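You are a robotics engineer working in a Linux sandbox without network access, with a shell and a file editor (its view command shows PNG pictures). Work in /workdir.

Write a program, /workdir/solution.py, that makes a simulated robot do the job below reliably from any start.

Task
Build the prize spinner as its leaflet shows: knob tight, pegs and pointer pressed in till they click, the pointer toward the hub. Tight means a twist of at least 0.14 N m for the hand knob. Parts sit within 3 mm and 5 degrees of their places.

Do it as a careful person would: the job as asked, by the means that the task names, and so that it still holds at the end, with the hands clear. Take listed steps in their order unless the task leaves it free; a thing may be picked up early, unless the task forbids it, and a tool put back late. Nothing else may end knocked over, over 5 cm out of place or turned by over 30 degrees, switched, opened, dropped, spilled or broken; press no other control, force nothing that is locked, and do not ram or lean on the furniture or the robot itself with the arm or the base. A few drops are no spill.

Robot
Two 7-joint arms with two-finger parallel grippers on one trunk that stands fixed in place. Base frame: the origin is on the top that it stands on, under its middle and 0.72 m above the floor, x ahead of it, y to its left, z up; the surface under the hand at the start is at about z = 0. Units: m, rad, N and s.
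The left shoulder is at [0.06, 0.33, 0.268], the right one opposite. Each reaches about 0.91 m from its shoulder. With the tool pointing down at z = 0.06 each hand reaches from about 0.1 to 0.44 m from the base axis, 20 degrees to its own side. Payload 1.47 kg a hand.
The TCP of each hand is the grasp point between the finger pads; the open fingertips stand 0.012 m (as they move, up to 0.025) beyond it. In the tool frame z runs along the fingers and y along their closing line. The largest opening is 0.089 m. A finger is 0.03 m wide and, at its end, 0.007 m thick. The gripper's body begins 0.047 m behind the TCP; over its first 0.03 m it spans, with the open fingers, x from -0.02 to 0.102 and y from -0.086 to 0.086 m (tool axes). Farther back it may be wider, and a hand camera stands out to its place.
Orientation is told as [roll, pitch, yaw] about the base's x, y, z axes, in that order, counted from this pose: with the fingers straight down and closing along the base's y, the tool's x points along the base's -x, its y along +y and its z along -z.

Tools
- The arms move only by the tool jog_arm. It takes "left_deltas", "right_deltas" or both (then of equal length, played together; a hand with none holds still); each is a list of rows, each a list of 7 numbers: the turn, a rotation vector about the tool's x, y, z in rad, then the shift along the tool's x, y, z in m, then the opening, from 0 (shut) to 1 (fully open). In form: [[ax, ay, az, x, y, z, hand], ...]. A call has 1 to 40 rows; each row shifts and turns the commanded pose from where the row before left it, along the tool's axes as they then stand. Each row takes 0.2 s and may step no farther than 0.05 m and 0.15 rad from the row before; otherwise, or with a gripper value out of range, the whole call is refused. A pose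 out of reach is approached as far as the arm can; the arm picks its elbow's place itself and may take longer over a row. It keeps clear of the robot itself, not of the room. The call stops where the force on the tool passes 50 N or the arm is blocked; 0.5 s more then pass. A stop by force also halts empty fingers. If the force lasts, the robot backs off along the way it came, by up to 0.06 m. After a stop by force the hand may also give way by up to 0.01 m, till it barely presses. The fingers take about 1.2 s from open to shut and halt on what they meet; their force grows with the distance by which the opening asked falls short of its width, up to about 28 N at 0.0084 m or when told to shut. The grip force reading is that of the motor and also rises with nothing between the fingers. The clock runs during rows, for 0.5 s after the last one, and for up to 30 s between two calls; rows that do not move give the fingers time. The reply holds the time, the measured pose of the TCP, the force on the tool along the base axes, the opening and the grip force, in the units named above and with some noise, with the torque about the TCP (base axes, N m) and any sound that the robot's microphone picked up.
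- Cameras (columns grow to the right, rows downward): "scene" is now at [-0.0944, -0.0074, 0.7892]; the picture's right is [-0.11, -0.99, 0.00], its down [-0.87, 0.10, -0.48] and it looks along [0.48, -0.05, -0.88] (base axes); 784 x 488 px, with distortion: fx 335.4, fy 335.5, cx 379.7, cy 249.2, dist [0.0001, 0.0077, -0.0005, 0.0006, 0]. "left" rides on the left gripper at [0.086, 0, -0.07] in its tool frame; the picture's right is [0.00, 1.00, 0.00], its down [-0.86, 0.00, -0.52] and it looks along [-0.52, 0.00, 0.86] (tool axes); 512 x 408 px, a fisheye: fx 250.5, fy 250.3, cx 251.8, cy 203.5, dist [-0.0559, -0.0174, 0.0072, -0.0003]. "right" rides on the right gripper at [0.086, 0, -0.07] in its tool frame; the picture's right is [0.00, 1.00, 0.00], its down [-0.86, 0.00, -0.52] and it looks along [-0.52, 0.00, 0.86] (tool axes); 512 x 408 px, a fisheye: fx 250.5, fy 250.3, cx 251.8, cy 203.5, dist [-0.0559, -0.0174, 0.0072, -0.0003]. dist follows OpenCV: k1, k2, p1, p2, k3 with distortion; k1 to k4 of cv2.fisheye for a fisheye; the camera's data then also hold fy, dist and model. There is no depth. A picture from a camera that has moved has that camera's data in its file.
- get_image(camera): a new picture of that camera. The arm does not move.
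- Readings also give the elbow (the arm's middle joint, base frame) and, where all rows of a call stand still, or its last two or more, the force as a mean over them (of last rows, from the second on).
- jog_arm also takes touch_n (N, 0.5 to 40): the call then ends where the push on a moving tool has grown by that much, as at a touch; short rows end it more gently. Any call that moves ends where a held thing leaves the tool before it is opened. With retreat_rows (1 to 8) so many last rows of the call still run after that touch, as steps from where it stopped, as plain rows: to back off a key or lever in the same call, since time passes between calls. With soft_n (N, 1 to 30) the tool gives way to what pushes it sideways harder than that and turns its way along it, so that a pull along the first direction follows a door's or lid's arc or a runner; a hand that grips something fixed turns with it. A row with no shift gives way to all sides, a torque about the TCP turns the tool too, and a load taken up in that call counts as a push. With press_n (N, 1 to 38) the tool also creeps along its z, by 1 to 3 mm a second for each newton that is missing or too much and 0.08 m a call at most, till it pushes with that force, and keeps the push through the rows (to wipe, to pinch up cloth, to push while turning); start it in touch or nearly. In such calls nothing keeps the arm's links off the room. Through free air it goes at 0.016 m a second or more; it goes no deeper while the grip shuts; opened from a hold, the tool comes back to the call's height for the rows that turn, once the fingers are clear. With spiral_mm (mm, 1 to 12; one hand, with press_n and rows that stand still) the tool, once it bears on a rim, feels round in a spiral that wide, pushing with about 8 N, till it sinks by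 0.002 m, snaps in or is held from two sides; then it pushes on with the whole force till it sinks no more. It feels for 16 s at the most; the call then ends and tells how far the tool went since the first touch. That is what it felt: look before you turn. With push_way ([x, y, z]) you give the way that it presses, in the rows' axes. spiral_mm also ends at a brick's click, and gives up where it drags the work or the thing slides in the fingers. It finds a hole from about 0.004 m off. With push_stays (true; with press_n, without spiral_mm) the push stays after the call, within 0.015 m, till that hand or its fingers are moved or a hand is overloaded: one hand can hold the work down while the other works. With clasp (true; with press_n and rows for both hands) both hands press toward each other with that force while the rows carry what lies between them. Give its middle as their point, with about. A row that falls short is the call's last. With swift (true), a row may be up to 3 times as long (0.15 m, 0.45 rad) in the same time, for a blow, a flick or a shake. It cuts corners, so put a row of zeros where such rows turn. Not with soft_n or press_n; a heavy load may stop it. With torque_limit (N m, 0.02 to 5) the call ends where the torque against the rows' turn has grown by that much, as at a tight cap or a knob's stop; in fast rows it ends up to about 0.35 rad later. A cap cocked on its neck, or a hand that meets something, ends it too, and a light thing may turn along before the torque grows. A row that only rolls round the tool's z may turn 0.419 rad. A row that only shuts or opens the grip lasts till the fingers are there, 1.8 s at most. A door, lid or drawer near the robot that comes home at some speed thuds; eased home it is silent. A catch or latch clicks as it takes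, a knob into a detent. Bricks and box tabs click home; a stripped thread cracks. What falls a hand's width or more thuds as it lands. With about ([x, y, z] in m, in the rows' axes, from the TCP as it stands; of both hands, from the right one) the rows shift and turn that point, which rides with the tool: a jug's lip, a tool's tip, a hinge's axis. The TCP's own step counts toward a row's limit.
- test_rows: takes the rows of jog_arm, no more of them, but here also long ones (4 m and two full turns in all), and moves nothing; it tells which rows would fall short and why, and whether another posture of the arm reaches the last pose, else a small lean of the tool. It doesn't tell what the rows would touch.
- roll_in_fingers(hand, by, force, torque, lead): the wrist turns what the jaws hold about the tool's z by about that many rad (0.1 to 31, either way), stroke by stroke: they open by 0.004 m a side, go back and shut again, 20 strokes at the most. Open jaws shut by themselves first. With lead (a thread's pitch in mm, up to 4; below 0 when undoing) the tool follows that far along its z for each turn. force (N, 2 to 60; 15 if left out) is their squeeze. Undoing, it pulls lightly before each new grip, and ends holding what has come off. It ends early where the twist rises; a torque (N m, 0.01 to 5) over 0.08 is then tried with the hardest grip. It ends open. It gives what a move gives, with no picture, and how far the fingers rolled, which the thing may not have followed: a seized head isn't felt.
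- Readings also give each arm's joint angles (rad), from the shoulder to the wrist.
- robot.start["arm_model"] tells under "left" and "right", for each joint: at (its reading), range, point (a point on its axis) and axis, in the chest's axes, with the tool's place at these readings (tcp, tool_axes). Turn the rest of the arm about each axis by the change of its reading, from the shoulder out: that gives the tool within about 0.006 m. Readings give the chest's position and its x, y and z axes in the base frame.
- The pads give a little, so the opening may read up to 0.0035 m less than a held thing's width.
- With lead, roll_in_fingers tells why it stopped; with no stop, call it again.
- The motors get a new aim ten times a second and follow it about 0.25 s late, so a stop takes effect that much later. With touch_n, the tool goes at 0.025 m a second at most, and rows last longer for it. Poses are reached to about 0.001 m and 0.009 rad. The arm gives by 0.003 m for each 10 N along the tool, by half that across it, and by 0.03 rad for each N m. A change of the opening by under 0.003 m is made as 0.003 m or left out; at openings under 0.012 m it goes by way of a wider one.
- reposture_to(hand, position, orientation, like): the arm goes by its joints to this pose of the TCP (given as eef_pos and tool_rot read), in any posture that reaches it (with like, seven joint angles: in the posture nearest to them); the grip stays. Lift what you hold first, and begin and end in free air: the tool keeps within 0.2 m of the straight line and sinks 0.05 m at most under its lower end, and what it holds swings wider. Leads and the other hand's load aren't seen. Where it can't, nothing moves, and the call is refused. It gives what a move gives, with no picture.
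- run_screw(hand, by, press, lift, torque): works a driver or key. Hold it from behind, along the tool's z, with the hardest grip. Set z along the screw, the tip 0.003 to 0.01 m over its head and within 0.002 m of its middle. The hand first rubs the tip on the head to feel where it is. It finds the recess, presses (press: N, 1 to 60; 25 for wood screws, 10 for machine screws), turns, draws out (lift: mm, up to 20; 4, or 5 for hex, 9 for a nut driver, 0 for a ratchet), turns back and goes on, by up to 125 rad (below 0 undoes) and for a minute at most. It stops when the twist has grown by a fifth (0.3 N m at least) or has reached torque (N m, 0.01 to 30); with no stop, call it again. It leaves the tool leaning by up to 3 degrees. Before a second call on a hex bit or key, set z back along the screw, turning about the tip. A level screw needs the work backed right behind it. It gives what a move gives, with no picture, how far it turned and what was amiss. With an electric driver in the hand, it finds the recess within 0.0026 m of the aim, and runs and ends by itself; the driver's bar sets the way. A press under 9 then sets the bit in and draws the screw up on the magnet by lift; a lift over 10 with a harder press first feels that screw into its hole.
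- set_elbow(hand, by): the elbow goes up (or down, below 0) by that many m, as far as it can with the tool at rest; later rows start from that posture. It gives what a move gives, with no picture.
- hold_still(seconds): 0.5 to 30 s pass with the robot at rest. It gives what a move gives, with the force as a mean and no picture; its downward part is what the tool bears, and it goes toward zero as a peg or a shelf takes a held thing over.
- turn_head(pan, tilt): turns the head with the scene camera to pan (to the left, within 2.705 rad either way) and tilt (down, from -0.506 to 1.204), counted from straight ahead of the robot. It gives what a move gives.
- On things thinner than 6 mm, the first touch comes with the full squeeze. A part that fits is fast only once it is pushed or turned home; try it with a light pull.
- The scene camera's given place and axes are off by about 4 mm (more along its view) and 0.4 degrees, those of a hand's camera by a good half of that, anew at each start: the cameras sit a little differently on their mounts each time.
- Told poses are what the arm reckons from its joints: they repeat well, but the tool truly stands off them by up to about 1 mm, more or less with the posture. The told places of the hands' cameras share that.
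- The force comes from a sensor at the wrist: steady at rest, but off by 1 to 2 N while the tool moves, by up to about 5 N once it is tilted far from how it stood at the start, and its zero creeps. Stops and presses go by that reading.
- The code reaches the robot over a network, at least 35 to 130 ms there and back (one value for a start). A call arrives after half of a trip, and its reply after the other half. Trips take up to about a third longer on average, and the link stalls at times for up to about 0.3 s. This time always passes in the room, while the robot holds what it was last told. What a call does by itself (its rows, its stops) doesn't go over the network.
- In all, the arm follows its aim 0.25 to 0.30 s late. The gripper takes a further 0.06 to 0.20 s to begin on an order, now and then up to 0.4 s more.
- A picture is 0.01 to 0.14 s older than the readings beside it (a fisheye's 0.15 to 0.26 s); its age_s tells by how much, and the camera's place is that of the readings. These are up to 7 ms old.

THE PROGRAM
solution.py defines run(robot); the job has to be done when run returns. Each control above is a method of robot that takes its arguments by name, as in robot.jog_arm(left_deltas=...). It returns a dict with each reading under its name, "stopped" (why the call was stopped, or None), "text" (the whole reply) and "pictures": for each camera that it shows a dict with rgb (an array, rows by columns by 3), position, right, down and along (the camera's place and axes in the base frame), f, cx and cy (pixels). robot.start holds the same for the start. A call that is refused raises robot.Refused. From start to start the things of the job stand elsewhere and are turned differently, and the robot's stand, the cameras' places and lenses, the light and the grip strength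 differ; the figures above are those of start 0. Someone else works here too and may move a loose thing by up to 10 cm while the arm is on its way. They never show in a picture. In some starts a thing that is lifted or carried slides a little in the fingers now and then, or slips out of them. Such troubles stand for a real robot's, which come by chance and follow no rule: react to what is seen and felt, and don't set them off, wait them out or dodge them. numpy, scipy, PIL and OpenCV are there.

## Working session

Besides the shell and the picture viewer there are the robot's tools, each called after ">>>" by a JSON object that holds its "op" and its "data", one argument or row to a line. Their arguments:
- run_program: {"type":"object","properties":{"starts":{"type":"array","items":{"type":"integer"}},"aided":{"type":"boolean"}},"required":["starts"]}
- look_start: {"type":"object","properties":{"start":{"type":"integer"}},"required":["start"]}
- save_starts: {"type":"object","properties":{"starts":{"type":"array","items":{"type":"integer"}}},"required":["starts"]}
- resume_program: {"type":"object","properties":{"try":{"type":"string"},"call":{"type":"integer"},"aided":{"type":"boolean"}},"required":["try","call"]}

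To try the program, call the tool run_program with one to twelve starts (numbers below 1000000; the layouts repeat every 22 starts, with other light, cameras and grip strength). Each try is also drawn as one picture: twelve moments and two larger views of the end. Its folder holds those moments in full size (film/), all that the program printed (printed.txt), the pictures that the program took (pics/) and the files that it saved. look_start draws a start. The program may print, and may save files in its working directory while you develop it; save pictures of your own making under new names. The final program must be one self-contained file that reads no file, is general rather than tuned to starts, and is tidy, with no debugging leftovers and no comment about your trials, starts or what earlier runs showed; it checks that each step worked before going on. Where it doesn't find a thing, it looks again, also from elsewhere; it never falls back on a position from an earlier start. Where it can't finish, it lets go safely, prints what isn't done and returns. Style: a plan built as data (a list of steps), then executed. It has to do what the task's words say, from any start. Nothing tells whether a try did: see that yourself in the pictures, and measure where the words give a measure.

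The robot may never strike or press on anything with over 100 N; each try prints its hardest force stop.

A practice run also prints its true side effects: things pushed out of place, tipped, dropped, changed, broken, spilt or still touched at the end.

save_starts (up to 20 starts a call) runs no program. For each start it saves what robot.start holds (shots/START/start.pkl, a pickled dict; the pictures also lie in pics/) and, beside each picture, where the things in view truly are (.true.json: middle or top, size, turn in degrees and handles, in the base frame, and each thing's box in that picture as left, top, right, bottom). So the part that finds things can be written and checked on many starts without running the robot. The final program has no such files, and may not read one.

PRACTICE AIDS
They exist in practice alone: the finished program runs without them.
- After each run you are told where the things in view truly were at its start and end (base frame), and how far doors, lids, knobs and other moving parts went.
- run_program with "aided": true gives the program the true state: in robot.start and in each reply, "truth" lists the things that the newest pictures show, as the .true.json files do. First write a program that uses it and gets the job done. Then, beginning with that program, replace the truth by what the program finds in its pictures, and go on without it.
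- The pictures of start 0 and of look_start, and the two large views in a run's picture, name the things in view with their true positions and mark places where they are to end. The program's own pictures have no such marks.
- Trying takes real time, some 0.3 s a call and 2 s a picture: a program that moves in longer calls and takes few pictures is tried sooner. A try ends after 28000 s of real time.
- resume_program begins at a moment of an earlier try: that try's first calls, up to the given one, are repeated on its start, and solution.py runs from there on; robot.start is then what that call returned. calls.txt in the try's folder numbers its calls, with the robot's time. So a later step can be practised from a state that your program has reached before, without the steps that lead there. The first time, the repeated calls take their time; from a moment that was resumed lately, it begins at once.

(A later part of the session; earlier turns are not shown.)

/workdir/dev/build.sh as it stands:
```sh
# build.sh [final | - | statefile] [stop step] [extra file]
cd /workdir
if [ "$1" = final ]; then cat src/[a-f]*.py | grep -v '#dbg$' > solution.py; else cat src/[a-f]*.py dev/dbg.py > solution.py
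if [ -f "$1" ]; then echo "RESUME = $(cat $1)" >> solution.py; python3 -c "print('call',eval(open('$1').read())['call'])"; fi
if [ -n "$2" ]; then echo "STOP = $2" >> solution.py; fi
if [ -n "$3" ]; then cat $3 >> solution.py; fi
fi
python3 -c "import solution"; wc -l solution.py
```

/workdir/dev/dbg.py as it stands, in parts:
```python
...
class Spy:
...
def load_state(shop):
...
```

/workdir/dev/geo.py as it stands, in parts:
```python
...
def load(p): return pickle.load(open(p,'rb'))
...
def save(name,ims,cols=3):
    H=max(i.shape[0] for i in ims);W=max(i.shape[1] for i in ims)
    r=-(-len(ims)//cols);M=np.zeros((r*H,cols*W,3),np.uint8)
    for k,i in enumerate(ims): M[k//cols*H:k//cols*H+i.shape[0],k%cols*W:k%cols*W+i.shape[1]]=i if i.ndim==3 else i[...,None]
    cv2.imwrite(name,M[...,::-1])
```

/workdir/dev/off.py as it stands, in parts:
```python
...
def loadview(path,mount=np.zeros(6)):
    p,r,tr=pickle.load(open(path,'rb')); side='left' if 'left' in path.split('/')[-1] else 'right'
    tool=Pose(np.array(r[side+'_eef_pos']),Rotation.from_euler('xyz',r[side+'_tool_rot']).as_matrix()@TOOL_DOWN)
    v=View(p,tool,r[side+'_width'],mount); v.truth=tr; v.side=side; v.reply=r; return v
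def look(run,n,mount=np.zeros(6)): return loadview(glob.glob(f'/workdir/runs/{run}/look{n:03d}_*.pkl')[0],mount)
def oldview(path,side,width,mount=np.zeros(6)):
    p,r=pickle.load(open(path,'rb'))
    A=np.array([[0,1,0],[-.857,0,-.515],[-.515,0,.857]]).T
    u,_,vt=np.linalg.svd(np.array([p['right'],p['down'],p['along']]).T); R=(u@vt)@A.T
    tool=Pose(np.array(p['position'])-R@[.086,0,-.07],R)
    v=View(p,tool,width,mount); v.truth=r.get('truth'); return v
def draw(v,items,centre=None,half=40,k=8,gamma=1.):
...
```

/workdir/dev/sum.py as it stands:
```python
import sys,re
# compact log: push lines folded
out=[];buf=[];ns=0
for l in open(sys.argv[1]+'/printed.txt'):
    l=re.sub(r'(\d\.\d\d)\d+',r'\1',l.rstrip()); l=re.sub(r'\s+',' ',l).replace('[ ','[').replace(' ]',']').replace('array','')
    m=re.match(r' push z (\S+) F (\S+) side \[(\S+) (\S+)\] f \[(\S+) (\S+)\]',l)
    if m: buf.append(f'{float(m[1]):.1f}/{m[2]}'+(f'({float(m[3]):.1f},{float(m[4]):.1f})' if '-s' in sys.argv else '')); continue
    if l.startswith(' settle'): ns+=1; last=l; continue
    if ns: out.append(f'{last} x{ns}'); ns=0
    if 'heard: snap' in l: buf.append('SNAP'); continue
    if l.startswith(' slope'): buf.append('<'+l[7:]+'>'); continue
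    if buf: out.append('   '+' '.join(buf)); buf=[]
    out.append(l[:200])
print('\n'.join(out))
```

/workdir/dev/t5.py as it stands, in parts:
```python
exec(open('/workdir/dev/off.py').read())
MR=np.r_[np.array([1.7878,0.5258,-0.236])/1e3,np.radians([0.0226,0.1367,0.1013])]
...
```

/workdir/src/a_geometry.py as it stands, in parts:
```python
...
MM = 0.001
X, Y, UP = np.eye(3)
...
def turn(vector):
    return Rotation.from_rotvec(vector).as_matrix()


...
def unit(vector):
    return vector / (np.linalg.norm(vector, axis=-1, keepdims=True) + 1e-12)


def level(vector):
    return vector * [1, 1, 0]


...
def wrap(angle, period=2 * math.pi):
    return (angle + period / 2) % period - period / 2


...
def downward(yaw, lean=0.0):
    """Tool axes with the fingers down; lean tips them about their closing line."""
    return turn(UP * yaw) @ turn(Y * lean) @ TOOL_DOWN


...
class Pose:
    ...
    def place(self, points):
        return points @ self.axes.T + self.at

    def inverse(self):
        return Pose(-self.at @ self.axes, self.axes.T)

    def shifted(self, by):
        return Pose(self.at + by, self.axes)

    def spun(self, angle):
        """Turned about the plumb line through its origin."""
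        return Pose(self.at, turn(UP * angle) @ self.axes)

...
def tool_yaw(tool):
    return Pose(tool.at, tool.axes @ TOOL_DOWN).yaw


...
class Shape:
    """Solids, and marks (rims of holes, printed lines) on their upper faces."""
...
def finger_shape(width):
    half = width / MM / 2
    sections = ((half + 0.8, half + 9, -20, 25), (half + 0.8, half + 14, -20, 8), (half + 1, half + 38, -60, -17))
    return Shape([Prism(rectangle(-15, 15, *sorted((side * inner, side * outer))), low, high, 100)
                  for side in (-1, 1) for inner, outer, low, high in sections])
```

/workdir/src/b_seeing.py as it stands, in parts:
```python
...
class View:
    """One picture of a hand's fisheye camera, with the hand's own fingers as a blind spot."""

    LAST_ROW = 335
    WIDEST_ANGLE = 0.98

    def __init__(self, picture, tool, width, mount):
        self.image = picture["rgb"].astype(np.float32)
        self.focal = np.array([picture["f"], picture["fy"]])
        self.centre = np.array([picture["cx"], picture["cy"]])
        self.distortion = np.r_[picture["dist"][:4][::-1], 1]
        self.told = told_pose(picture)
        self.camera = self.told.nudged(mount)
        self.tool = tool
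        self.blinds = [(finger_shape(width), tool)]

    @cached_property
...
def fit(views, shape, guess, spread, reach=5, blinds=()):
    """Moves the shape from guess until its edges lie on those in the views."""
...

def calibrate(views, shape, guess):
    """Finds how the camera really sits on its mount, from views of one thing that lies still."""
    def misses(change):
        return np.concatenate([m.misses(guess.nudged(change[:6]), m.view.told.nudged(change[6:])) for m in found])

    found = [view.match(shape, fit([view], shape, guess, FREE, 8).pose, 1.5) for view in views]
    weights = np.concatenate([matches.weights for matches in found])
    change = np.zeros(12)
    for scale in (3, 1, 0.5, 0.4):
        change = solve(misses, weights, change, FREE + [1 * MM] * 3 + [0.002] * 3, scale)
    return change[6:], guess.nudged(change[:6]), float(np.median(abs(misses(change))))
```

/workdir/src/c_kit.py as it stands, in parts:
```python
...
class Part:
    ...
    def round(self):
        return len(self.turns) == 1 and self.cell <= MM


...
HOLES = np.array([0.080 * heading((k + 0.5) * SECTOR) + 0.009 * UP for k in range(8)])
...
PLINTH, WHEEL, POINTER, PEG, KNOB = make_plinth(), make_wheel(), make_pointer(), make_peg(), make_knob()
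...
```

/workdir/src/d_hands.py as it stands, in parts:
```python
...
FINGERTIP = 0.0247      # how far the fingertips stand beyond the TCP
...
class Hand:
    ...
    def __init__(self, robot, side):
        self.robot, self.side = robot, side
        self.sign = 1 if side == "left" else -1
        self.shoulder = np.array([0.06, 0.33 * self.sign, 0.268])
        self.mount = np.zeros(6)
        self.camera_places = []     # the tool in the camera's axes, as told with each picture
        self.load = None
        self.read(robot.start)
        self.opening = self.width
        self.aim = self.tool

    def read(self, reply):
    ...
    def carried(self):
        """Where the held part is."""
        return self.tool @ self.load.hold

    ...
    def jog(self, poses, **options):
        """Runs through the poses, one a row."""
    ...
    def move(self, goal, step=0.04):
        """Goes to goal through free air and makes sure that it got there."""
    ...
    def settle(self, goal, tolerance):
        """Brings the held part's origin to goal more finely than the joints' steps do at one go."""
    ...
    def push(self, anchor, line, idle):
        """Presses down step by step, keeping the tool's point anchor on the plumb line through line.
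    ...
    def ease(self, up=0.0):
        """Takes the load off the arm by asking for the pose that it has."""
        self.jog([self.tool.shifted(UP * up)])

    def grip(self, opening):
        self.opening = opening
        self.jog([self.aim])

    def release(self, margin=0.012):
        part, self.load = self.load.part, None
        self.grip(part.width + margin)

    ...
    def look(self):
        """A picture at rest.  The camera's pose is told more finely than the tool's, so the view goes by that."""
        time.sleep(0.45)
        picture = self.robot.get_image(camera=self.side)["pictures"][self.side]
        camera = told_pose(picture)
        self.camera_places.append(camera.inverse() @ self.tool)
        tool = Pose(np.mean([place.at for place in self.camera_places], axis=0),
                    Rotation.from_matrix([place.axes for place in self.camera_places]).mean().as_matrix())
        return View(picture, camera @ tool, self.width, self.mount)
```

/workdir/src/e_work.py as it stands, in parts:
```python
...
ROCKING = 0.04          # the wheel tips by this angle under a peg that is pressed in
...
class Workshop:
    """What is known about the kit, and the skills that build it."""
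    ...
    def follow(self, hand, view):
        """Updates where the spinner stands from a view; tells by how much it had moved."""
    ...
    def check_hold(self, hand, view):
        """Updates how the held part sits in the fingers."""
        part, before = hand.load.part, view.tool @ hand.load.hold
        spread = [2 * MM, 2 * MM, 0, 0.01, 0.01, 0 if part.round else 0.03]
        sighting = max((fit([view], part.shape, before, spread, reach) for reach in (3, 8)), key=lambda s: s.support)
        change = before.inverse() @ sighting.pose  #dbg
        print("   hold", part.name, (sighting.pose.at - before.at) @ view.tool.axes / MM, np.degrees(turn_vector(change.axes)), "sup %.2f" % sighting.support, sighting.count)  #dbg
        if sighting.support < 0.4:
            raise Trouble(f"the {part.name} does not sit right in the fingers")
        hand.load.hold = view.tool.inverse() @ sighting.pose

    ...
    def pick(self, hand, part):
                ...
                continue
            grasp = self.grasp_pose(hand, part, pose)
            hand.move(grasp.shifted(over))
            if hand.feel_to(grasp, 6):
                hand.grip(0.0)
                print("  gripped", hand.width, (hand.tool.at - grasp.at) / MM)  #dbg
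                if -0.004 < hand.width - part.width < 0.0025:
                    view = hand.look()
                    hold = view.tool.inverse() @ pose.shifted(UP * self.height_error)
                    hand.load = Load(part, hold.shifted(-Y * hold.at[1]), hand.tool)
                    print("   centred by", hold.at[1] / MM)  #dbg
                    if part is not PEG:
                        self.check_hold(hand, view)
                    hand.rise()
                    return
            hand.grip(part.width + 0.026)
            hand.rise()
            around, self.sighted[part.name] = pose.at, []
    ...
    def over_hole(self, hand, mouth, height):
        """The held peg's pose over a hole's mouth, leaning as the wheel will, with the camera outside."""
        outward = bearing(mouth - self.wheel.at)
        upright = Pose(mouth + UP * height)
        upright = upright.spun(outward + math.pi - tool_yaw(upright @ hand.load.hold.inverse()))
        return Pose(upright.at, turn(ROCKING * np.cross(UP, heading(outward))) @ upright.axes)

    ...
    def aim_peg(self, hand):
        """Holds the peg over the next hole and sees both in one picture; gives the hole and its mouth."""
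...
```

View /workdir/v/a.png

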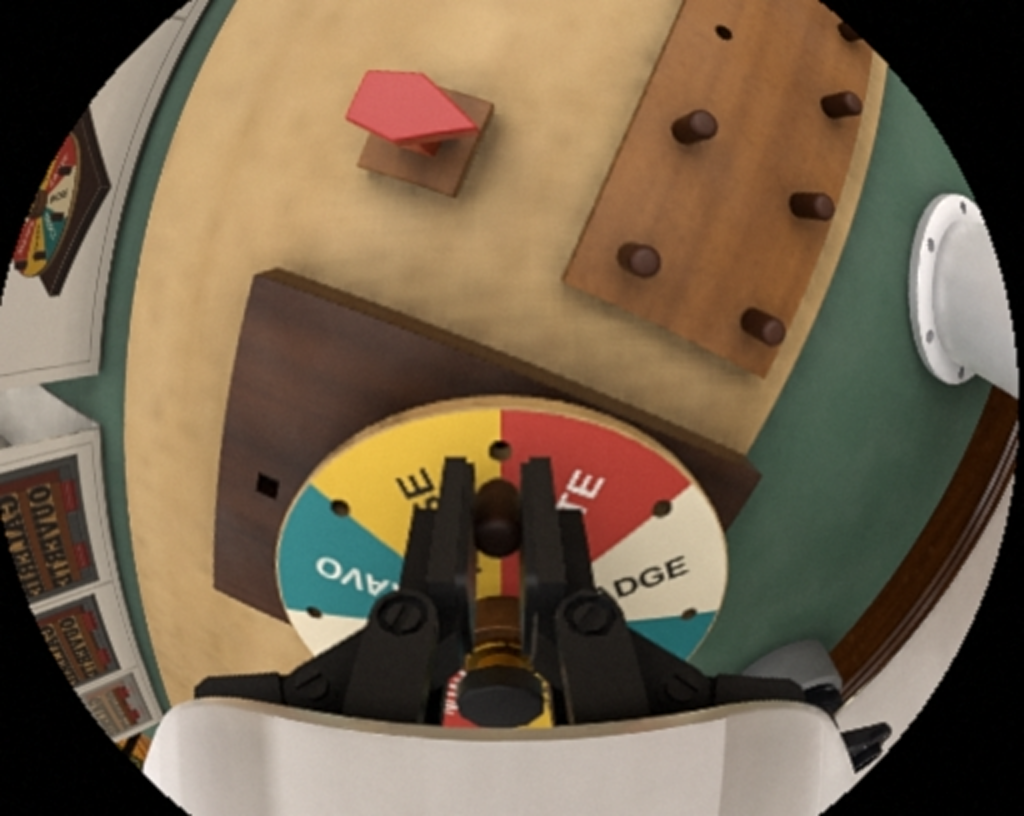

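```bash
cd /workdir; python3 - <<'E'
import re
def sub(f,a,b,n=1):
    s=open(f).read(); assert s.count(a)>=1,(f,a); open(f,'w').write(s.replace(a,b,n))
sub('src/b_seeing.py','''    """One picture of a hand's fisheye camera, with the hand's own fingers as a blind spot."""''','''    """One picture of a hand's fisheye camera."""''')
sub('src/b_seeing.py','def __init__(self, picture, tool, width, mount):','def __init__(self, picture, tool, mount):')
sub('src/b_seeing.py','        self.blinds = [(finger_shape(width), tool)]\n','        self.blinds = []        # shapes and poses of what is in the way\n')
sub('src/b_seeing.py','def calibrate(views','''def finger_middle(view, width):
    """Where along the tool's y the middle between the fingertips shows, or None if they are unclear."""
    places = []
    for side in (-1, 1):
        edge = np.array([[0.015, side * (width / 2 + 0.0073), z, *UP] for z in np.linspace(0.017, 0.023, 8)])
        sighting = fit([view], Shape([], [edge]), view.tool, [0, 2 * MM, 0, 0, 0, 0], 3)
        if sighting.support < 0.8:
            return None
        places.append((view.tool.inverse() @ sighting.pose).at[1])
    return np.mean(places) if abs(places[0] - places[1]) < MM else None


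def calibrate(views''')
sub('src/d_hands.py','''        return View(picture, camera @ tool, self.width, self.mount)
''','''        view = View(picture, camera @ tool, self.mount)
        middle = finger_middle(view, self.width) if self.opening == 0 else None
        print("   middle", middle and middle / MM)  #dbg
        if middle is not None:
            self.middles.append(middle)
        view.blinds.append((finger_shape(self.width), view.tool))
        return view
''')
sub('src/d_hands.py','''        self.load = None
        self.read''','''        self.middles = []           # where the camera saw the middle between the fingers
        self.load = None
        self.read''')
sub('src/e_work.py','''        part, before = hand.load.part, view.tool @ hand.load.hold
        spread = [2 * MM, 2 * MM, 0, 0.01, 0.01, 0 if part.round else 0.03]
''','''        part, hold = hand.load.part, hand.load.hold
        before = view.tool @ hold.shifted(Y * (np.median(hand.middles or [0.0]) - hold.at[1]))
        spread = [2 * MM, 0, 0, 0, 0.02, 0 if part.round else 0.03]
        if part is WHEEL:
            spread = [2 * MM, 2 * MM, 0, 0.01, 0.01, 0.03]
''')
sub('src/e_work.py','''                    hold = view.tool.inverse() @ pose.shifted(UP * self.height_error)
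''','''                    if part is not WHEEL:
                        pose = pose.spun(wrap(tool_yaw(view.tool) - pose.yaw, 2 * math.pi) * part.round)
                    hold = view.tool.inverse() @ pose.shifted(UP * self.height_error)
''')
sub('dev/off.py','v=View(p,tool,r[side+\'_width\'],mount);','v=View(p,tool,mount); v.blinds.append((finger_shape(r[side+\'_width\']),tool));')
sub('dev/off.py','v=View(p,tool,width,mount);','v=View(p,tool,mount); v.blinds.append((finger_shape(width),tool));')
E
cat > dev/x2.py <<'E'
def trial(shop,h,T,back,slide,sink,side=0.):
    hole,mouth=shop.aim_peg(h)
    out=unit(level(mouth-shop.wheel.at)); tan=np.cross(UP,out); sg=np.sign(T-2.31)
    base=shop.over_hole(h,mouth+tan*side*MM,0)
    def P(tilt,r,z):
        return Pose(base.at+out*sg*r*MM+UP*z*MM,turn((math.radians(tilt)-ROCKING)*tan)@base.axes)@h.load.hold.inverse()
    h.move(P(T,-back,4),0.01); idle=h.force[2]
    print('  start err',(h.tool.at-P(T,-back,4).at)@np.array([out,tan,UP]).T/MM)
    h.jog([P(T,-back,1),P(T,-back,-sink),P(T,-back,-sink)]+[P(T,r,-sink) for r in np.linspace(-back,slide,5)[1:]]+[P(T,slide,-sink)])
    f1=h.force.copy(); a=(h.carried.at-mouth)/MM
    h.jog([P(T+(2.3-T)*s,slide*(1-.3*s),-sink+(sink-3.8)*s) for s in np.linspace(0,1,max(3,int(abs(T)/3))+1)[1:]])
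    f2=h.force.copy(); b=(h.carried.at-mouth)/MM
    log=[(-b[2],h.force[2]-idle)]
    line=level(h.carried.at)-out*sg*slide*.4*MM
    for z,F in h.push(h.load.hold.at,line,idle):
        log.append(((mouth[2]-z)/MM,F))
        if F>4.5 or len(log)>7: break
    print('TRIAL',T,back,slide,sink,side,'| r %.1f t %.1f z %.1f f %.1f | r %.1f t %.1f f %.1f |'%(a@out,a@tan,a[2],f1@out,b@out,b@tan,f2@out),' '.join('%.1f/%.1f'%x for x in log),'HIT' if log[-1][0]>3.9 else 'miss', np.round(shop.wheel.at[:2]/MM,1),round(np.degrees(shop.wheel.yaw)))
    h.jog([h.tool,h.tool.shifted(UP*2*MM),h.tool.shifted(UP*5*MM),h.tool.shifted(UP*10*MM)])
def run(robot):
    robot=Spy(robot); shop=Workshop(robot); load_state(shop); h=shop.hands['right']
    shop.sighted['peg']=[Pose(np.array([.2824,-.3442,.014]))]
    shop.pick(h,PEG)
    for side in (0,.6,-.6,1.2,-1.2,0):
        for T,back,slide,sink in CASES:
            trial(shop,h,T,back,slide,sink,side)
CASES=[(12,1.5,1,2),(20,1.5,1,2),(28,1.5,1,2)]
E
sh dev/build.sh dev/st0_8.txt 99 dev/x2.py
```

```text
call 160
1280 solution.py
```

>>> {"op": "resume_program", "data": {
  "try": "020_start0",
  "call": 160
}}

```text
start 0: the program ran to its end; ended at 549 s after 174 calls; force stops 0; side effects: spinner peg6 is still touched; picture: runs/025_start0/film.png
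truly, at the start (base frame, m): spinner plinth middle [0.304, -0.084, 0.055], turned -91.0 degrees; axle collar middle [0.233, 0.322, 0.019], turned -91.0 degrees; thrust bearing middle [0.232, 0.247, 0.017], turned -91.0 degrees; thick washer middle [0.366, -0.402, 0.022], turned -91.0 degrees; painted wheel middle [0.405, 0.268, 0.026], turned -91.0 degrees; wheel peg middle [0.222, -0.228, 0.029], turned -1.0 degrees; wheel peg middle [0.222, -0.286, 0.029], turned -1.0 degrees; wheel peg middle [0.221, -0.344, 0.029], turned -1.0 degrees; wheel peg middle [0.221, -0.402, 0.029], turned -1.0 degrees; wheel peg middle [0.282, -0.228, 0.029], turned -1.0 degrees; wheel peg middle [0.282, -0.286, 0.029], turned -1.0 degrees; wheel peg middle [0.281, -0.344, 0.029], turned -1.0 degrees; wheel peg middle [0.281, -0.402, 0.029], turned -1.0 degrees; hand knob middle [0.367, -0.324, 0.023], turned -1.0 degrees; wheel pointer middle [0.366, -0.244, 0.046], turned -91.0 degrees; spinner board middle [0.344, -0.034, 0.013], turned -91.0 degrees
truly, at the end (base frame, m): spinner plinth middle [0.303, -0.082, 0.055], turned -91.0 degrees; thick washer middle [0.278, -0.082, 0.088], turned -150.0 degrees; painted wheel middle [0.278, -0.082, 0.072], turned -94.0 degrees; wheel peg middle [0.222, -0.228, 0.029], turned -1.0 degrees; wheel peg middle [0.222, -0.286, 0.029], turned -1.0 degrees; wheel peg middle [0.221, -0.344, 0.029], turned -1.0 degrees; wheel peg middle [0.221, -0.402, 0.029], turned -1.0 degrees; wheel peg middle [0.282, -0.228, 0.029], turned -1.0 degrees; wheel peg middle [0.282, -0.286, 0.029], turned -1.0 degrees; wheel peg middle [0.303, -0.159, 0.089], turned 35.0 degrees; wheel peg middle [0.281, -0.402, 0.029], turned -1.0 degrees; hand knob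 middle [0.278, -0.082, 0.102], turned 98.0 degrees; wheel pointer middle [0.366, -0.244, 0.046], turned -91.0 degrees; spinner board middle [0.344, -0.034, 0.013], turned -91.0 degrees; leaflet middle [0.626, -0.291, 0.133], turned -92.0 degrees; leaflet middle [0.632, 0.17, 0.133], turned -90.0 degrees
 0.1]
     push z 64.52 F 5.0 side [0.48 0.29] f [0.7 0. ]
TRIAL 20 1.5 1 2 -1.2 | r 1.0 t -2.2 z -1.8 f -0.1 | r 0.8 t -1.1 f 0.5 | 3.3/0.2 3.8/0.9 4.1/2.2 4.2/5.0 HIT [277.8 -81.8] 4
   middle None
   hold peg [-0.1487 -0.0001 -0.0348] [ 0.     -0.2622 -0.    ] sup 0.81 32
   follow [277.869  -81.7274  59.759 ] yaw 1.53 tilt 0.03 sup 0.91 57
   rim [0.0033 0.0385 0.0007] sup 1.00 24
  start err [0.2832 0.1577 0.2297]
     push z 65.43 F 0.5 side [-0.07  0.06] f [0.3 0.2]
     push z 65.03 F 2.3 side [0.13 0.26] f [ 0.6 -0.2]
     push z 64.93 F 4.7 side [0.16 0.28] f [0.9 0.6]
TRIAL 28 1.5 1 2 -1.2 | r 1.2 t -0.9 z -1.6 f 0.4 | r 1.1 t -0.6 f 0.3 | 2.8/0.5 3.3/0.5 3.7/2.3 3.8/4.7 miss [277.9 -81.7] 2
   middle None
   hold peg [-0.0148 -0.     -0.0035] [ 0.     -0.0962 -0.    ] sup 0.75 32
   follow [277.89   -81.6443  59.7686] yaw -2.37 tilt 0.03 sup 0.93 56
   rim [ 0.0068 -0.0045  0.0013] sup 1.00 17
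  start err [ 0.3642 -0.0828  0.1839]
     push z 65.34 F 1.5 side [0.13 0.06] f [-0.1  0.5]
     push z 64.85 F 3.1 side [0.11 0.11] f [ 1.4 -0.8]
     push z 64.65 F 4.8 side [0.52 0.32] f [ 0.7 -0.8]
TRIAL 12 1.5 1 2 0 | r 1.1 t 0.0 z -1.3 f 0.1 | r 1.1 t 0.3 f -0.7 | 2.7/0.5 3.4/1.5 3.9/3.1 4.1/4.8 HIT [277.9 -81.6] -2
   middle None
   hold peg [-0.0713 -0.     -0.0172] [-0.     -0.0971  0.    ] sup 0.74 32
   follow [277.735  -81.5191  59.7992] yaw -3.65 tilt 0.05 sup 0.95 58
   rim [-0.0002  0.0397 -0.0003] sup 1.00 24
  start err [0.2724 0.1632 0.5139]
     push z 65.56 F 1.1 side [ 0.24 -0.22] f [0.3 1.1]
     push z 64.56 F 1.9 side [0.04 0.08] f [0.3 0.6]
     push z 64.26 F 2.5 side [0.04 0.18] f [0.5 0.2]
     push z 63.46 F 3.9 side [-0.62 -0.14] f [0.4 1. ]
     push z 63.06 F 4.9 side [-0.15  0.17] f [-0.4  1.3]
TRIAL 20 1.5 1 2 0 | r 0.5 t 0.5 z -1.1 f -1.6 | r 0.6 t 0.6 f -1.1 | 2.6/0.1 3.1/1.1 4.1/1.9 4.4/2.5 5.2/3.9 5.6/4.9 HIT [277.7 -81.5] -4
   middle None
   hold peg [-0.2618 -0.0001 -0.0635] [-0.     -0.7775 -0.    ] sup 0.78 32
   follow [277.8965 -81.7478  59.7408] yaw -3.93 tilt 0.06 sup 0.93 58
   rim [-0.0268  0.0699 -0.0056] sup 1.00 24
  start err [-0.3798 -0.0261  0.4736]
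     push z 64.99 F 1.8 side [ 0.33 -0.28] f [0.4 0.4]
     push z 63.89 F 2.4 side [-0.57 -0.28] f [ 1.  -0.8]
     push z 63.39 F 3.8 side [-0.27 -0.28] f [ 0.6 -0.2]
     push z 63.10 F 5.0 side [ 0.04 -0.21] f [ 0.6 -0.5]
TRIAL 28 1.5 1 2 0 | r 1.2 t -0.2 z -1.6 f 0.3 | r 0.5 t 0.1 f -0.9 | 3.2/0.4 3.7/1.8 4.8/2.4 5.3/3.8 5.6/5.0 HIT [277.9 -81.7] -4
```

```bash
cd /workdir; python3 dev/sum.py runs/025_start0 | grep -E "TRIAL|start err|middle|hold" | cut -c1-190
```

```text
 middle None
 middle None
 middle None
 hold peg [-0.20 -0.00 -0.04] [-0. -0.04 -0.] sup 0.48 58
 start err [0.49 -0.05 -0.01]
TRIAL 12 1.5 1 2 0 | r 0.0 t 0.1 z -1.8 f -2.6 | r 0.3 t 0.3 f -0.6 | 3.4/2.1 3.7/2.5 4.3/3.5 4.6/4.4 5.2/6.7 HIT [278.1 -82.3] -1
 middle None
 hold peg [-0.62 -0.00 -0.12] [-0. -2.20 0.] sup 0.54 57
 start err [-0.02 0.36 -0.00]
TRIAL 20 1.5 1 2 0 | r -0.4 t 0.2 z -1.8 f -2.7 | r 0.9 t 0.3 f 1.0 | 3.8/1.5 4.3/3.1 4.9/3.9 5.3/5.5 HIT [278. -81.9] -2
 middle None
 hold peg [-0.97 -0.00 -0.23] [0. -1.33 -0.] sup 0.60 58
 start err [0.62 -0.32 -0.04]
TRIAL 28 1.5 1 2 0 | r 0.9 t -0.6 z -1.8 f 0.2 | r 0.3 t -0.3 f -0.3 | 3.2/0.7 3.4/3.1 3.5/4.9 miss [277.9 -82.] -1
 middle None
 hold peg [-0.03 -0. -0.01] [-0. 0.09 -0.] sup 0.77 44
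 start err [0.08 0.04 0.25]
TRIAL 12 1.5 1 2 0.6 | r 0.3 t 0.7 z -1.7 f -1.1 | r 0.1 t 0.3 f -1.6 | 3.6/1.3 4.2/2.7 5.1/4.2 5.4/4.8 HIT [277.9 -82.] -5
 middle None
 hold peg [-0.25 -0.00 -0.06] [0. -0.57 -0.] sup 0.70 44
 start err [-0.03 -0.53 0.28]
TRIAL 20 1.5 1 2 0.6 | r 0.8 t 0.8 z -2.0 f 0.3 | r 0.1 t 1.2 f 0.7 | 3.7/2.5 3.7/2.5 3.9/5.2 HIT [277.9 -81.9] -5
 middle None
 hold peg [-0.05 -0. -0.01] [-0. -0.05 0.] sup 0.77 44
 start err [-0.17 -0.54 -0.39]
TRIAL 28 1.5 1 2 0.6 | r 0.6 t 0.5 z -1.8 f -0.6 | r 0.1 t 0.8 f -0.1 | 3.5/0.8 3.8/2.7 3.9/5.1 HIT [277.7 -81.9] -3
 middle None
 hold peg [0.04 0. 0.01] [-0. 0.39 0.] sup 0.80 44
 start err [0.17 0.06 -0.10]
TRIAL 12 1.5 1 2 -0.6 | r 0.6 t -0.7 z -2.2 f 0.3 | r 0.5 t -0.4 f 0.3 | 3.5/0.4 3.7/3.6 3.8/5.1 miss [277.7 -81.9] -2
 middle None
 hold peg [0.12 0.00 0.03] [-0. 0.30 0.] sup 0.80 44
 middle None
 hold peg [-0.01 -0. -0.00] [0. 0.08 -0.] sup 0.75 44
 start err [-0.43 -0.33 -0.24]
TRIAL 20 1.5 1 2 -0.6 | r 0.8 t -0.3 z -1.6 f 0.4 | r 0.6 t 0.2 f 0.0 | 3.0/0.5 3.7/3.1 3.9/5.3 miss [277.9 -81.7] -8
 middle None
 hold peg [0.14 0.00 0.03] [0. 0.63 0.] sup 0.71 32
 start err [0.16 -0.28 -0.12]
TRIAL 28 1.5 1 2 -0.6 | r 0.9 t -0.7 z -1.7 f -0.1 | r 0.5 t -0.5 f 0.2 | 3.4/1.3 3.6/3.6 3.8/5.1 miss [277.6 -81.9] -5
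 middle None
 hold peg [0.10 0.00 0.02] [0. 0.22 0.] sup 0.77 32
 start err [-0.20 0.47 -0.31]
TRIAL 12 1.5 1 2 1.2 | r 0.5 t 1.3 z -1.5 f 0.3 | r 0.2 t 1.0 f -0.1 | 3.1/0.4 3.6/2.3 3.8/5.2 miss [278.1 -81.9] -9
 middle None
 hold peg [0.02 0. 0.00] [0. 0.16 -0.] sup 0.75 32
 middle None
 hold peg [0.02 0. 0.00] [-0. -0.03 0.] sup 0.74 32
 start err [-0.03 0.04 -0.31]
TRIAL 20 1.5 1 2 1.2 | r 0.6 t 1.5 z -1.7 f 0.1 | r 0.1 t 1.8 f -0.0 | 3.0/0.3 3.8/1.9 3.9/2.8 4.2/5.3 HIT [277.9 -82.2] -3
 middle None
 hold peg [-0.00 -0. -0.00] [-0. 0.08 0.] sup 0.80 32
 start err [0.00 0.75 0.60]
TRIAL 28 1.5 1 2 1.2 | r -0.9 t 1.0 z -1.5 f -4.5 | r -0.8 t 1.2 f -3.0 | 2.2/0.8 3.5/2.3 4.4/2.7 5.1/2.9 5.5/3.8 5.8/5.9 HIT [277.8 -81.8] 3
 middle None
 hold peg [0.20 0.00 0.05] [0. 0.51 0.] sup 0.80 32
 start err [0.64 0.19 0.67]
TRIAL 12 1.5 1 2 -1.2 | r 0.9 t -2.0 z -2.0 f 0.3 | r 0.7 t -1.1 f -0.7 | 3.2/0.7 3.9/1.2 4.1/2.8 4.1/4.6 HIT [277.9 -82.] 4
 middle None
 hold peg [0.02 0. 0.00] [0. 0.05 0.] sup 0.80 32
 start err [0.05 -0.27 0.39]
TRIAL 20 1.5 1 2 -1.2 | r 1.0 t -2.2 z -1.8 f -0.1 | r 0.8 t -1.1 f 0.5 | 3.3/0.2 3.8/0.9 4.1/2.2 4.2/5.0 HIT [277.8 -81.8] 4
 middle None
 hold peg [-0.14 -0.00 -0.03] [0. -0.26 -0.] sup 0.81 32
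 start err [0.28 0.15 0.22]
TRIAL 28 1.5 1 2 -1.2 | r 1.2 t -0.9 z -1.6 f 0.4 | r 1.1 t -0.6 f 0.3 | 2.8/0.5 3.3/0.5 3.7/2.3 3.8/4.7 miss [277.9 -81.7] 2
 middle None
 hold peg [-0.01 -0. -0.00] [0. -0.09 -0.] sup 0.75 32
 start err [0.36 -0.08 0.18]
TRIAL 12 1.5 1 2 0 | r 1.1 t 0.0 z -1.3 f 0.1 | r 1.1 t 0.3 f -0.7 | 2.7/0.5 3.4/1.5 3.9/3.1 4.1/4.8 HIT [277.9 -81.6] -2
 middle None
 hold peg [-0.07 -0. -0.01] [-0. -0.09 0.] sup 0.74 32
 start err [0.27 0.16 0.51]
TRIAL 20 1.5 1 2 0 | r 0.5 t 0.5 z -1.1 f -1.6 | r 0.6 t 0.6 f -1.1 | 2.6/0.1 3.1/1.1 4.1/1.9 4.4/2.5 5.2/3.9 5.6/4.9 HIT [277.7 -81.5] -4
 middle None
 hold peg [-0.26 -0.00 -0.06] [-0. -0.77 -0.] sup 0.78 32
 start err [-0.37 -0.02 0.47]
TRIAL 28 1.5 1 2 0 | r 1.2 t -0.2 z -1.6 f 0.3 | r 0.5 t 0.1 f -0.9 | 3.2/0.4 3.7/1.8 4.8/2.4 5.3/3.8 5.6/5.0 HIT [277.9 -81.7] -4
```

```bash
cd /workdir; cat > dev/t5.py <<'E'
exec(open('/workdir/dev/off.py').read())
MR=np.r_[np.array([1.7878,0.5258,-0.236])/1e3,np.radians([0.0226,0.1367,0.1013])]
V=[look('025_start0',n,MR) for n in range(0,22)]
rel=[v.told.inverse()@v.tool for v in V]
nom=Pose(np.mean([r.at for r in rel],0),Rotation.from_matrix([r.axes for r in rel]).mean().as_matrix())
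for n,v in enumerate(V[:8]):
    v.tool=v.told@nom; w=v.reply['right_width']; v.blinds=[]
    o=[]
    for side in(-1,1):
        edge = np.array([[0.015, side * (w / 2 + 0.0073), z, *UP] for z in np.linspace(0.017, 0.023, 8)])
        s = fit([v], Shape([], [edge]), v.tool, [0, 2 * MM, 0, 0, 0, 0], 3)
        o+=[(v.tool.inverse()@s.pose).at[1]/MM,s.support]
    print(n,w,np.array(o))
E
python3 dev/t5.py; for s in 0 1 2 3 4 5 6 7 8 9 10 11; do python3 - <<E
import pickle,glob
m=0
for f in glob.glob('/workdir/runs/019_start$s/*.pkl'):
    try:
        x=pickle.load(open(f,'rb'))
        r=x[1]; m=max(m,r['left_grip_force'],r['right_grip_force'])
    except Exception as e: pass
print($s,m,end='; ')
E
done; grep -i grip runs/019_start*/printed.txt | head -20
```

```text
0 0.0379 [0.02 1.   0.33 1.  ]
1 0.012 [ 1.01  1.   -0.57  1.  ]
2 0.012 [ 1.05  1.   -0.62  1.  ]
3 0.012 [ 1.05  1.   -0.65  1.  ]
4 0.012 [ 1.09  1.   -0.69  1.  ]
5 0.0115 [ 0.86  1.   -0.43  1.  ]
6 0.0115 [ 0.82  1.   -0.4   1.  ]
7 0.0115 [ 0.81  1.   -0.41  1.  ]
0 0.2; 1 0.2; 2 0.2; 3 0.1; 4 0.2; 5 0.2; 6 0.3; 7 0.2; 8 0.2; 9 0.2; 10 0.2; 11 0.2; 
```

```bash
cd /workdir; sed -i 's/if abs(places\[0\] - places\[1\]) < MM else None/if abs(places[0] - places[1]) < 2.5 * MM else None/' src/b_seeing.py; cat > dev/t5.py <<'E'
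exec(open('/workdir/dev/off.py').read())
MR=np.r_[np.array([1.7878,0.5258,-0.236])/1e3,np.radians([0.0226,0.1367,0.1013])]
V=[look('025_start0',n,MR) for n in range(0,22)]
rel=[v.told.inverse()@v.tool for v in V]
nom=Pose(np.mean([r.at for r in rel],0),Rotation.from_matrix([r.axes for r in rel]).mean().as_matrix())
crops=[]
for n in (1,2,3,4,5,12):
    v=V[n]; v.tool=v.told@nom
    crops.append(draw(v,[],v.tool.place(np.array([0,0,.025])),36,6,.55))
save('v/a.png',crops,3)
E
python3 dev/t5.py; grep -A12 -m1 '"wheel peg' shots/0/*scene*.true.json 2>/dev/null | head -30; ls shots/0
```

```text
pics
start.pkl
```

View /workdir/v/a.png

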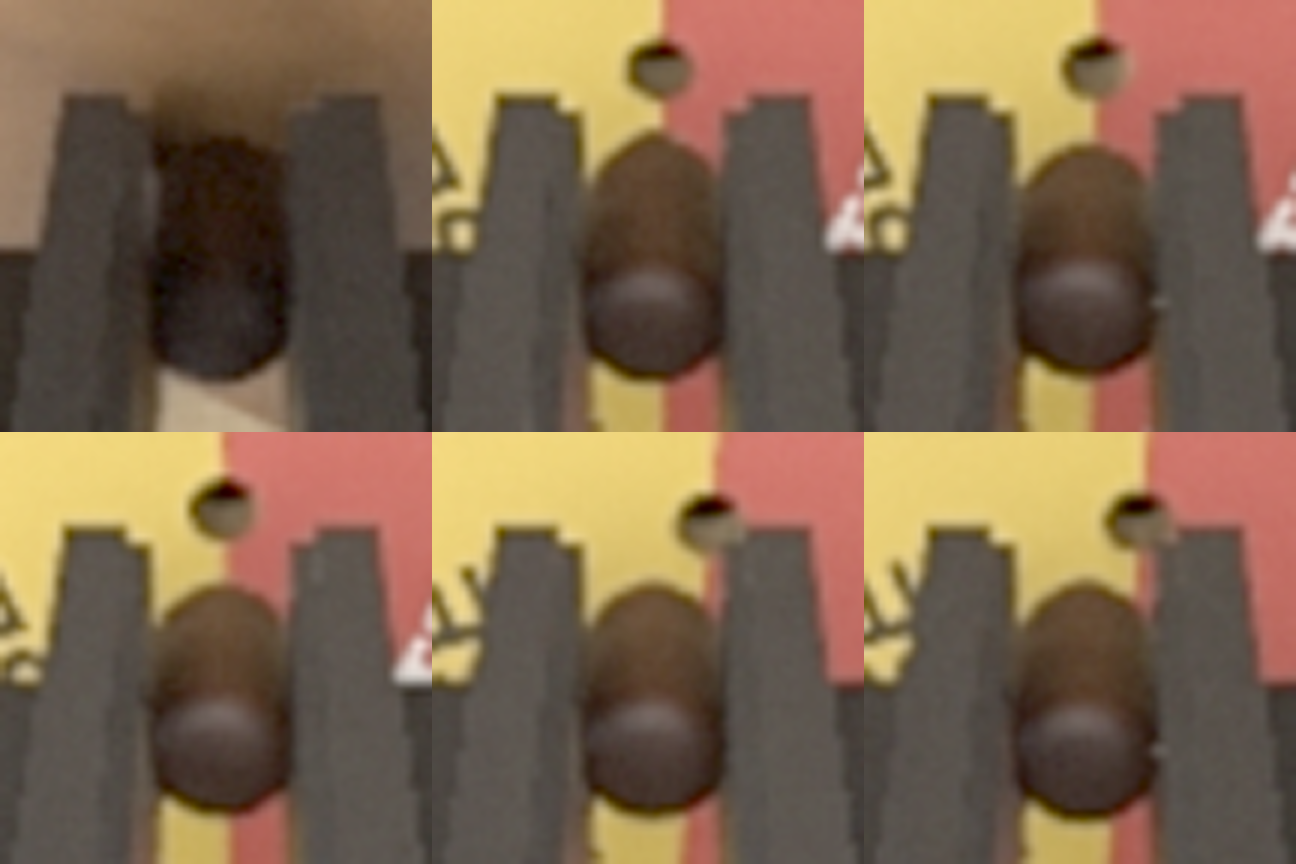

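```bash
cd /workdir; cat > dev/x2.py <<'E'
def trial(shop,h,T,back,slide,sink,side=0.,stay=0):
    hole,mouth=shop.aim_peg(h)
    out=unit(level(mouth-shop.wheel.at)); tan=np.cross(UP,out); sg=1
    base=shop.over_hole(h,mouth+tan*side*MM,0)
    def Q(tilt,r,z):
        return Pose(base.at+out*sg*r*MM+UP*z*MM,turn((math.radians(tilt)-ROCKING)*tan)@base.axes)
    h.settle(Q(T,-back,1.0),0.18*MM); idle=h.force[2]
    off=h.aim.at-(Q(T,-back,1.0)@h.load.hold.inverse()).at
    P=lambda *a:(Q(*a)@h.load.hold.inverse()).shifted(off)
    h.jog([P(T,-back,0),P(T,-back,-1),P(T,-back,-sink)]+[P(T,r,-sink) for r in np.linspace(-back,slide,4)[1:]])
    f1=h.force.copy(); a=(h.carried.at-mouth)/MM
    h.jog([P(T+(2.3-T)*s,slide*(1-.3*s),-sink+(sink-3.8)*s) for s in np.linspace(0,1,max(3,int(abs(T)/3))+1)[1:]])
    f2=h.force.copy(); b=(h.carried.at-mouth)/MM
    log=[(-b[2],h.force[2]-idle)]
    line=level(h.carried.at)-out*sg*slide*.4*MM
    for z,F in h.push(h.load.hold.at,line,idle):
        log.append(((mouth[2]-z)/MM,F))
        if F>(7.5 if stay and log[-1][0]>4.6 else 4.5) or len(log)>11: break
    hit=log[-1][0]>4.5
    print('TRIAL',T,back,slide,sink,side,'| r %.1f t %.1f z %.1f f %.1f | r %.1f t %.1f f %.1f |'%(a@out,a@tan,a[2],f1@out,b@out,b@tan,f2@out),' '.join('%.1f/%.1f'%x for x in log),'HIT' if hit else 'miss', np.round(shop.wheel.at[:2]/MM,1),round(np.degrees(shop.wheel.yaw)))
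    if stay and hit: return hole,mouth
    h.jog([h.tool,h.tool.shifted(UP*2*MM),h.tool.shifted(UP*5*MM),h.tool.shifted(UP*10*MM)])
def tr(robot,l): print('TRUTH',l,[(t["centre"], t["tilt"]) for t in robot.truth if "peg" in t["name"] and t["centre"][2] > .05])
def run(robot):
    robot=Spy(robot); shop=Workshop(robot); load_state(shop); h=shop.hands['right']
    shop.sighted['peg']=[Pose(np.array([.2824,-.3442,.014]))]
    shop.pick(h,PEG)
    for side in range(6):
        for T,back,slide,sink in CASES:
            trial(shop,h,T,back,slide,sink,0)
    for _ in range(6):
        r=trial(shop,h,15,1,.7,2,0,1)
        if r: break
    hole,mouth=r
    h.look(); tr(robot,'pressed')
    for n in range(3):
        h.ease(1*MM); print('TRIAL ease',(h.carried.at-mouth)/MM,h.force)
    h.release(0.004); h.look(); tr(robot,'released')
    h.move(h.aim.shifted(UP*.025)); v=h.look(); tr(robot,'risen'); shop.follow(h,v)
    mouth=shop.wheel.place(HOLES[hole])
    h.opening=0.0; tip=np.array([0,0.2*MM,FINGERTIP])
    axes=downward(tool_yaw(h.tool)); top=mouth+UP*.030
    h.move(Pose(top+UP*.002-axes@tip,axes)); h.grip(0); idle=h.force[2]
    log=[]
    for z,F in h.push(tip,top,idle):
        log.append(((z-mouth[2])/MM,F))
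        if F>18 or len(log)>30: break
    print('TRIAL top',' '.join('%.1f/%.1f'%x for x in log))
    h.ease(2*MM); h.move(h.aim.shifted(UP*.02)); h.look(); tr(robot,'end')
CASES=[(15,1,.7,2),(2.4,0,0,2)]
E
sh dev/build.sh dev/st0_8.txt 99 dev/x2.py
```

```text
call 160
1303 solution.py
```

>>> {"op": "resume_program", "data": {
  "try": "020_start0",
  "call": 160,
  "aided": true
}}

```text
start 0: the program ran to its end; ended at 586 s after 257 calls; force stops 0; side effects: none; picture: runs/026_start0/film.png
truly, at the start (base frame, m): spinner plinth middle [0.304, -0.084, 0.055], turned -91.0 degrees; axle collar middle [0.233, 0.322, 0.019], turned -91.0 degrees; thrust bearing middle [0.232, 0.247, 0.017], turned -91.0 degrees; thick washer middle [0.366, -0.402, 0.022], turned -91.0 degrees; painted wheel middle [0.405, 0.268, 0.026], turned -91.0 degrees; wheel peg middle [0.222, -0.228, 0.029], turned -1.0 degrees; wheel peg middle [0.222, -0.286, 0.029], turned -1.0 degrees; wheel peg middle [0.221, -0.344, 0.029], turned -1.0 degrees; wheel peg middle [0.221, -0.402, 0.029], turned -1.0 degrees; wheel peg middle [0.282, -0.228, 0.029], turned -1.0 degrees; wheel peg middle [0.282, -0.286, 0.029], turned -1.0 degrees; wheel peg middle [0.281, -0.344, 0.029], turned -1.0 degrees; wheel peg middle [0.281, -0.402, 0.029], turned -1.0 degrees; hand knob middle [0.367, -0.324, 0.023], turned -1.0 degrees; wheel pointer middle [0.366, -0.244, 0.046], turned -91.0 degrees; spinner board middle [0.344, -0.034, 0.013], turned -91.0 degrees
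truly, at the end (base frame, m): spinner plinth middle [0.303, -0.083, 0.055], turned -91.0 degrees; thick washer middle [0.278, -0.082, 0.088], turned -138.0 degrees; painted wheel middle [0.278, -0.082, 0.072], turned -87.0 degrees; wheel peg middle [0.222, -0.228, 0.029], turned -1.0 degrees; wheel peg middle [0.222, -0.286, 0.029], turned -1.0 degrees; wheel peg middle [0.221, -0.344, 0.029], turned -1.0 degrees; wheel peg middle [0.221, -0.402, 0.029], turned -1.0 degrees; wheel peg middle [0.282, -0.228, 0.029], turned -1.0 degrees; wheel peg middle [0.282, -0.286, 0.029], turned -1.0 degrees; wheel peg middle [0.307, -0.194, 0.018], turned 43.0 degrees; wheel peg middle [0.281, -0.402, 0.029], turned -1.0 degrees; hand knob middle [0.278, -0.082, 0.102], turned 98.0 degrees; wheel pointer middle [0.366, -0.244, 0.046], turned -91.0 degrees; spinner board middle [0.344, -0.034, 0.013], turned -91.0 degrees; leaflet middle [0.626, -0.291, 0.133], turned -92.0 degrees; leaflet middle [0.632, 0.17, 0.133], turned -90.0 degrees
.9 HIT [277.9 -82. ] 2
   middle 0.30956832810113966
TRUTH pressed [([0.312, -0.155, 0.078], 3)]
TRIAL ease [ 0.0349  0.4434 -4.7145] [0.4 0.1 1.6]
TRIAL ease [ 0.0349  0.2434 -3.6145] [ 0.3 -0.1  0.8]
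TRIAL ease [-0.0651  0.3434 -2.4145] [ 0.3 -0.2  0.5]
   ~ 218 jog_arm ['heard: thud']
   middle None
TRUTH released []
   middle None
TRUTH risen []
   follow [277.9736 -81.8404  59.7988] yaw 2.57 tilt 0.05 sup 0.93 71
     push z 99.70 F 0.0 side [-0.68 -0.64] f [ 0.5 -0.1]
     push z 98.90 F -0.3 side [0.52 0.36] f [0.1 0.2]
     push z 98.00 F 0.1 side [-0.58  0.66] f [0.  0.1]
     push z 96.70 F -0.2 side [-0.48 -0.64] f [0.3 0.2]
     push z 95.50 F -0.3 side [-0.38 -0.54] f [0.2 0.6]
     push z 94.50 F -0.2 side [0.98 0.34] f [0.  0.3]
     push z 93.30 F -0.1 side [-0.08  0.26] f [0.2 0.3]
     push z 92.00 F -0.1 side [-0.28  0.36] f [0.2 0.1]
     push z 91.40 F -0.2 side [ 0.52 -0.44] f [0.7 0.6]
     push z 91.10 F 0.0 side [ 0.12 -0.34] f [0.2 0.3]
     push z 90.10 F 0.0 side [ 0.32 -0.34] f [ 0.2 -0.1]
     push z 88.80 F -0.2 side [-0.38  0.06] f [ 0.2 -0.1]
     push z 87.40 F -0.4 side [-0.28  0.06] f [0.4 0.2]
     push z 86.60 F 0.1 side [-0.28  0.16] f [0.2 0.1]
     push z 85.40 F 0.1 side [-0.18  0.26] f [0.  0.2]
     push z 84.30 F -0.2 side [0.62 0.06] f [0.4 0.2]
     push z 83.40 F -0.3 side [-0.38  0.36] f [0.1 0.3]
     push z 81.90 F -0.4 side [-0.58 -0.74] f [ 0.1 -0.1]
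     push z 82.00 F -0.1 side [0.62 0.26] f [-0.1  0.1]
     push z 80.90 F -0.1 side [-0.08  0.26] f [0.3 0.2]
     push z 79.70 F 0.0 side [-0.38 -0.84] f [ 0.1 -0.1]
     push z 78.80 F -0.1 side [-0.28  0.26] f [0.3 0. ]
     push z 77.70 F -0.1 side [0.92 0.26] f [ 0.1 -0.4]
     push z 76.70 F 0.1 side [-0.28  0.16] f [ 0.1 -0.2]
     push z 75.50 F 0.1 side [-0.18 -0.64] f [0.3 0.1]
     push z 74.50 F 0.1 side [0.02 0.26] f [ 0.4 -0.4]
     push z 73.20 F 0.2 side [-0.18  0.26] f [ 0.5 -0.1]
     push z 72.50 F -0.1 side [0.52 0.16] f [-0.1  0.1]
     push z 71.60 F -0.3 side [ 0.12 -0.84] f [ 0.2 -0.1]
     push z 70.50 F 0.2 side [0.12 0.06] f [ 0.1 -0.2]
     push z 69.70 F -0.3 side [-0.98  0.06] f [-0.1  0.3]
TRIAL top 31.0/0.0 30.2/-0.3 29.3/0.1 28.0/-0.2 26.8/-0.3 25.8/-0.2 24.6/-0.1 23.3/-0.1 22.7/-0.2 22.4/0.0 21.4/0.0 20.1/-0.2 18.7/-0.4 17.9/0.1 16.7/0.1 15.6/-0.2 14.7/-0.3 13.2/-0.4 13.3/-0.1 12.2/-0.1 11.0/0.0 10.1/-0.1 9.0/-0.1 8.0/0.1 6.8/0.1 5.8/0.1 4.5/0.2 3.8/-0.1 2.9/-0.3 1.8/0.2 1.0/-0.3
   middle 0.25524559722529816
TRUTH end []
```

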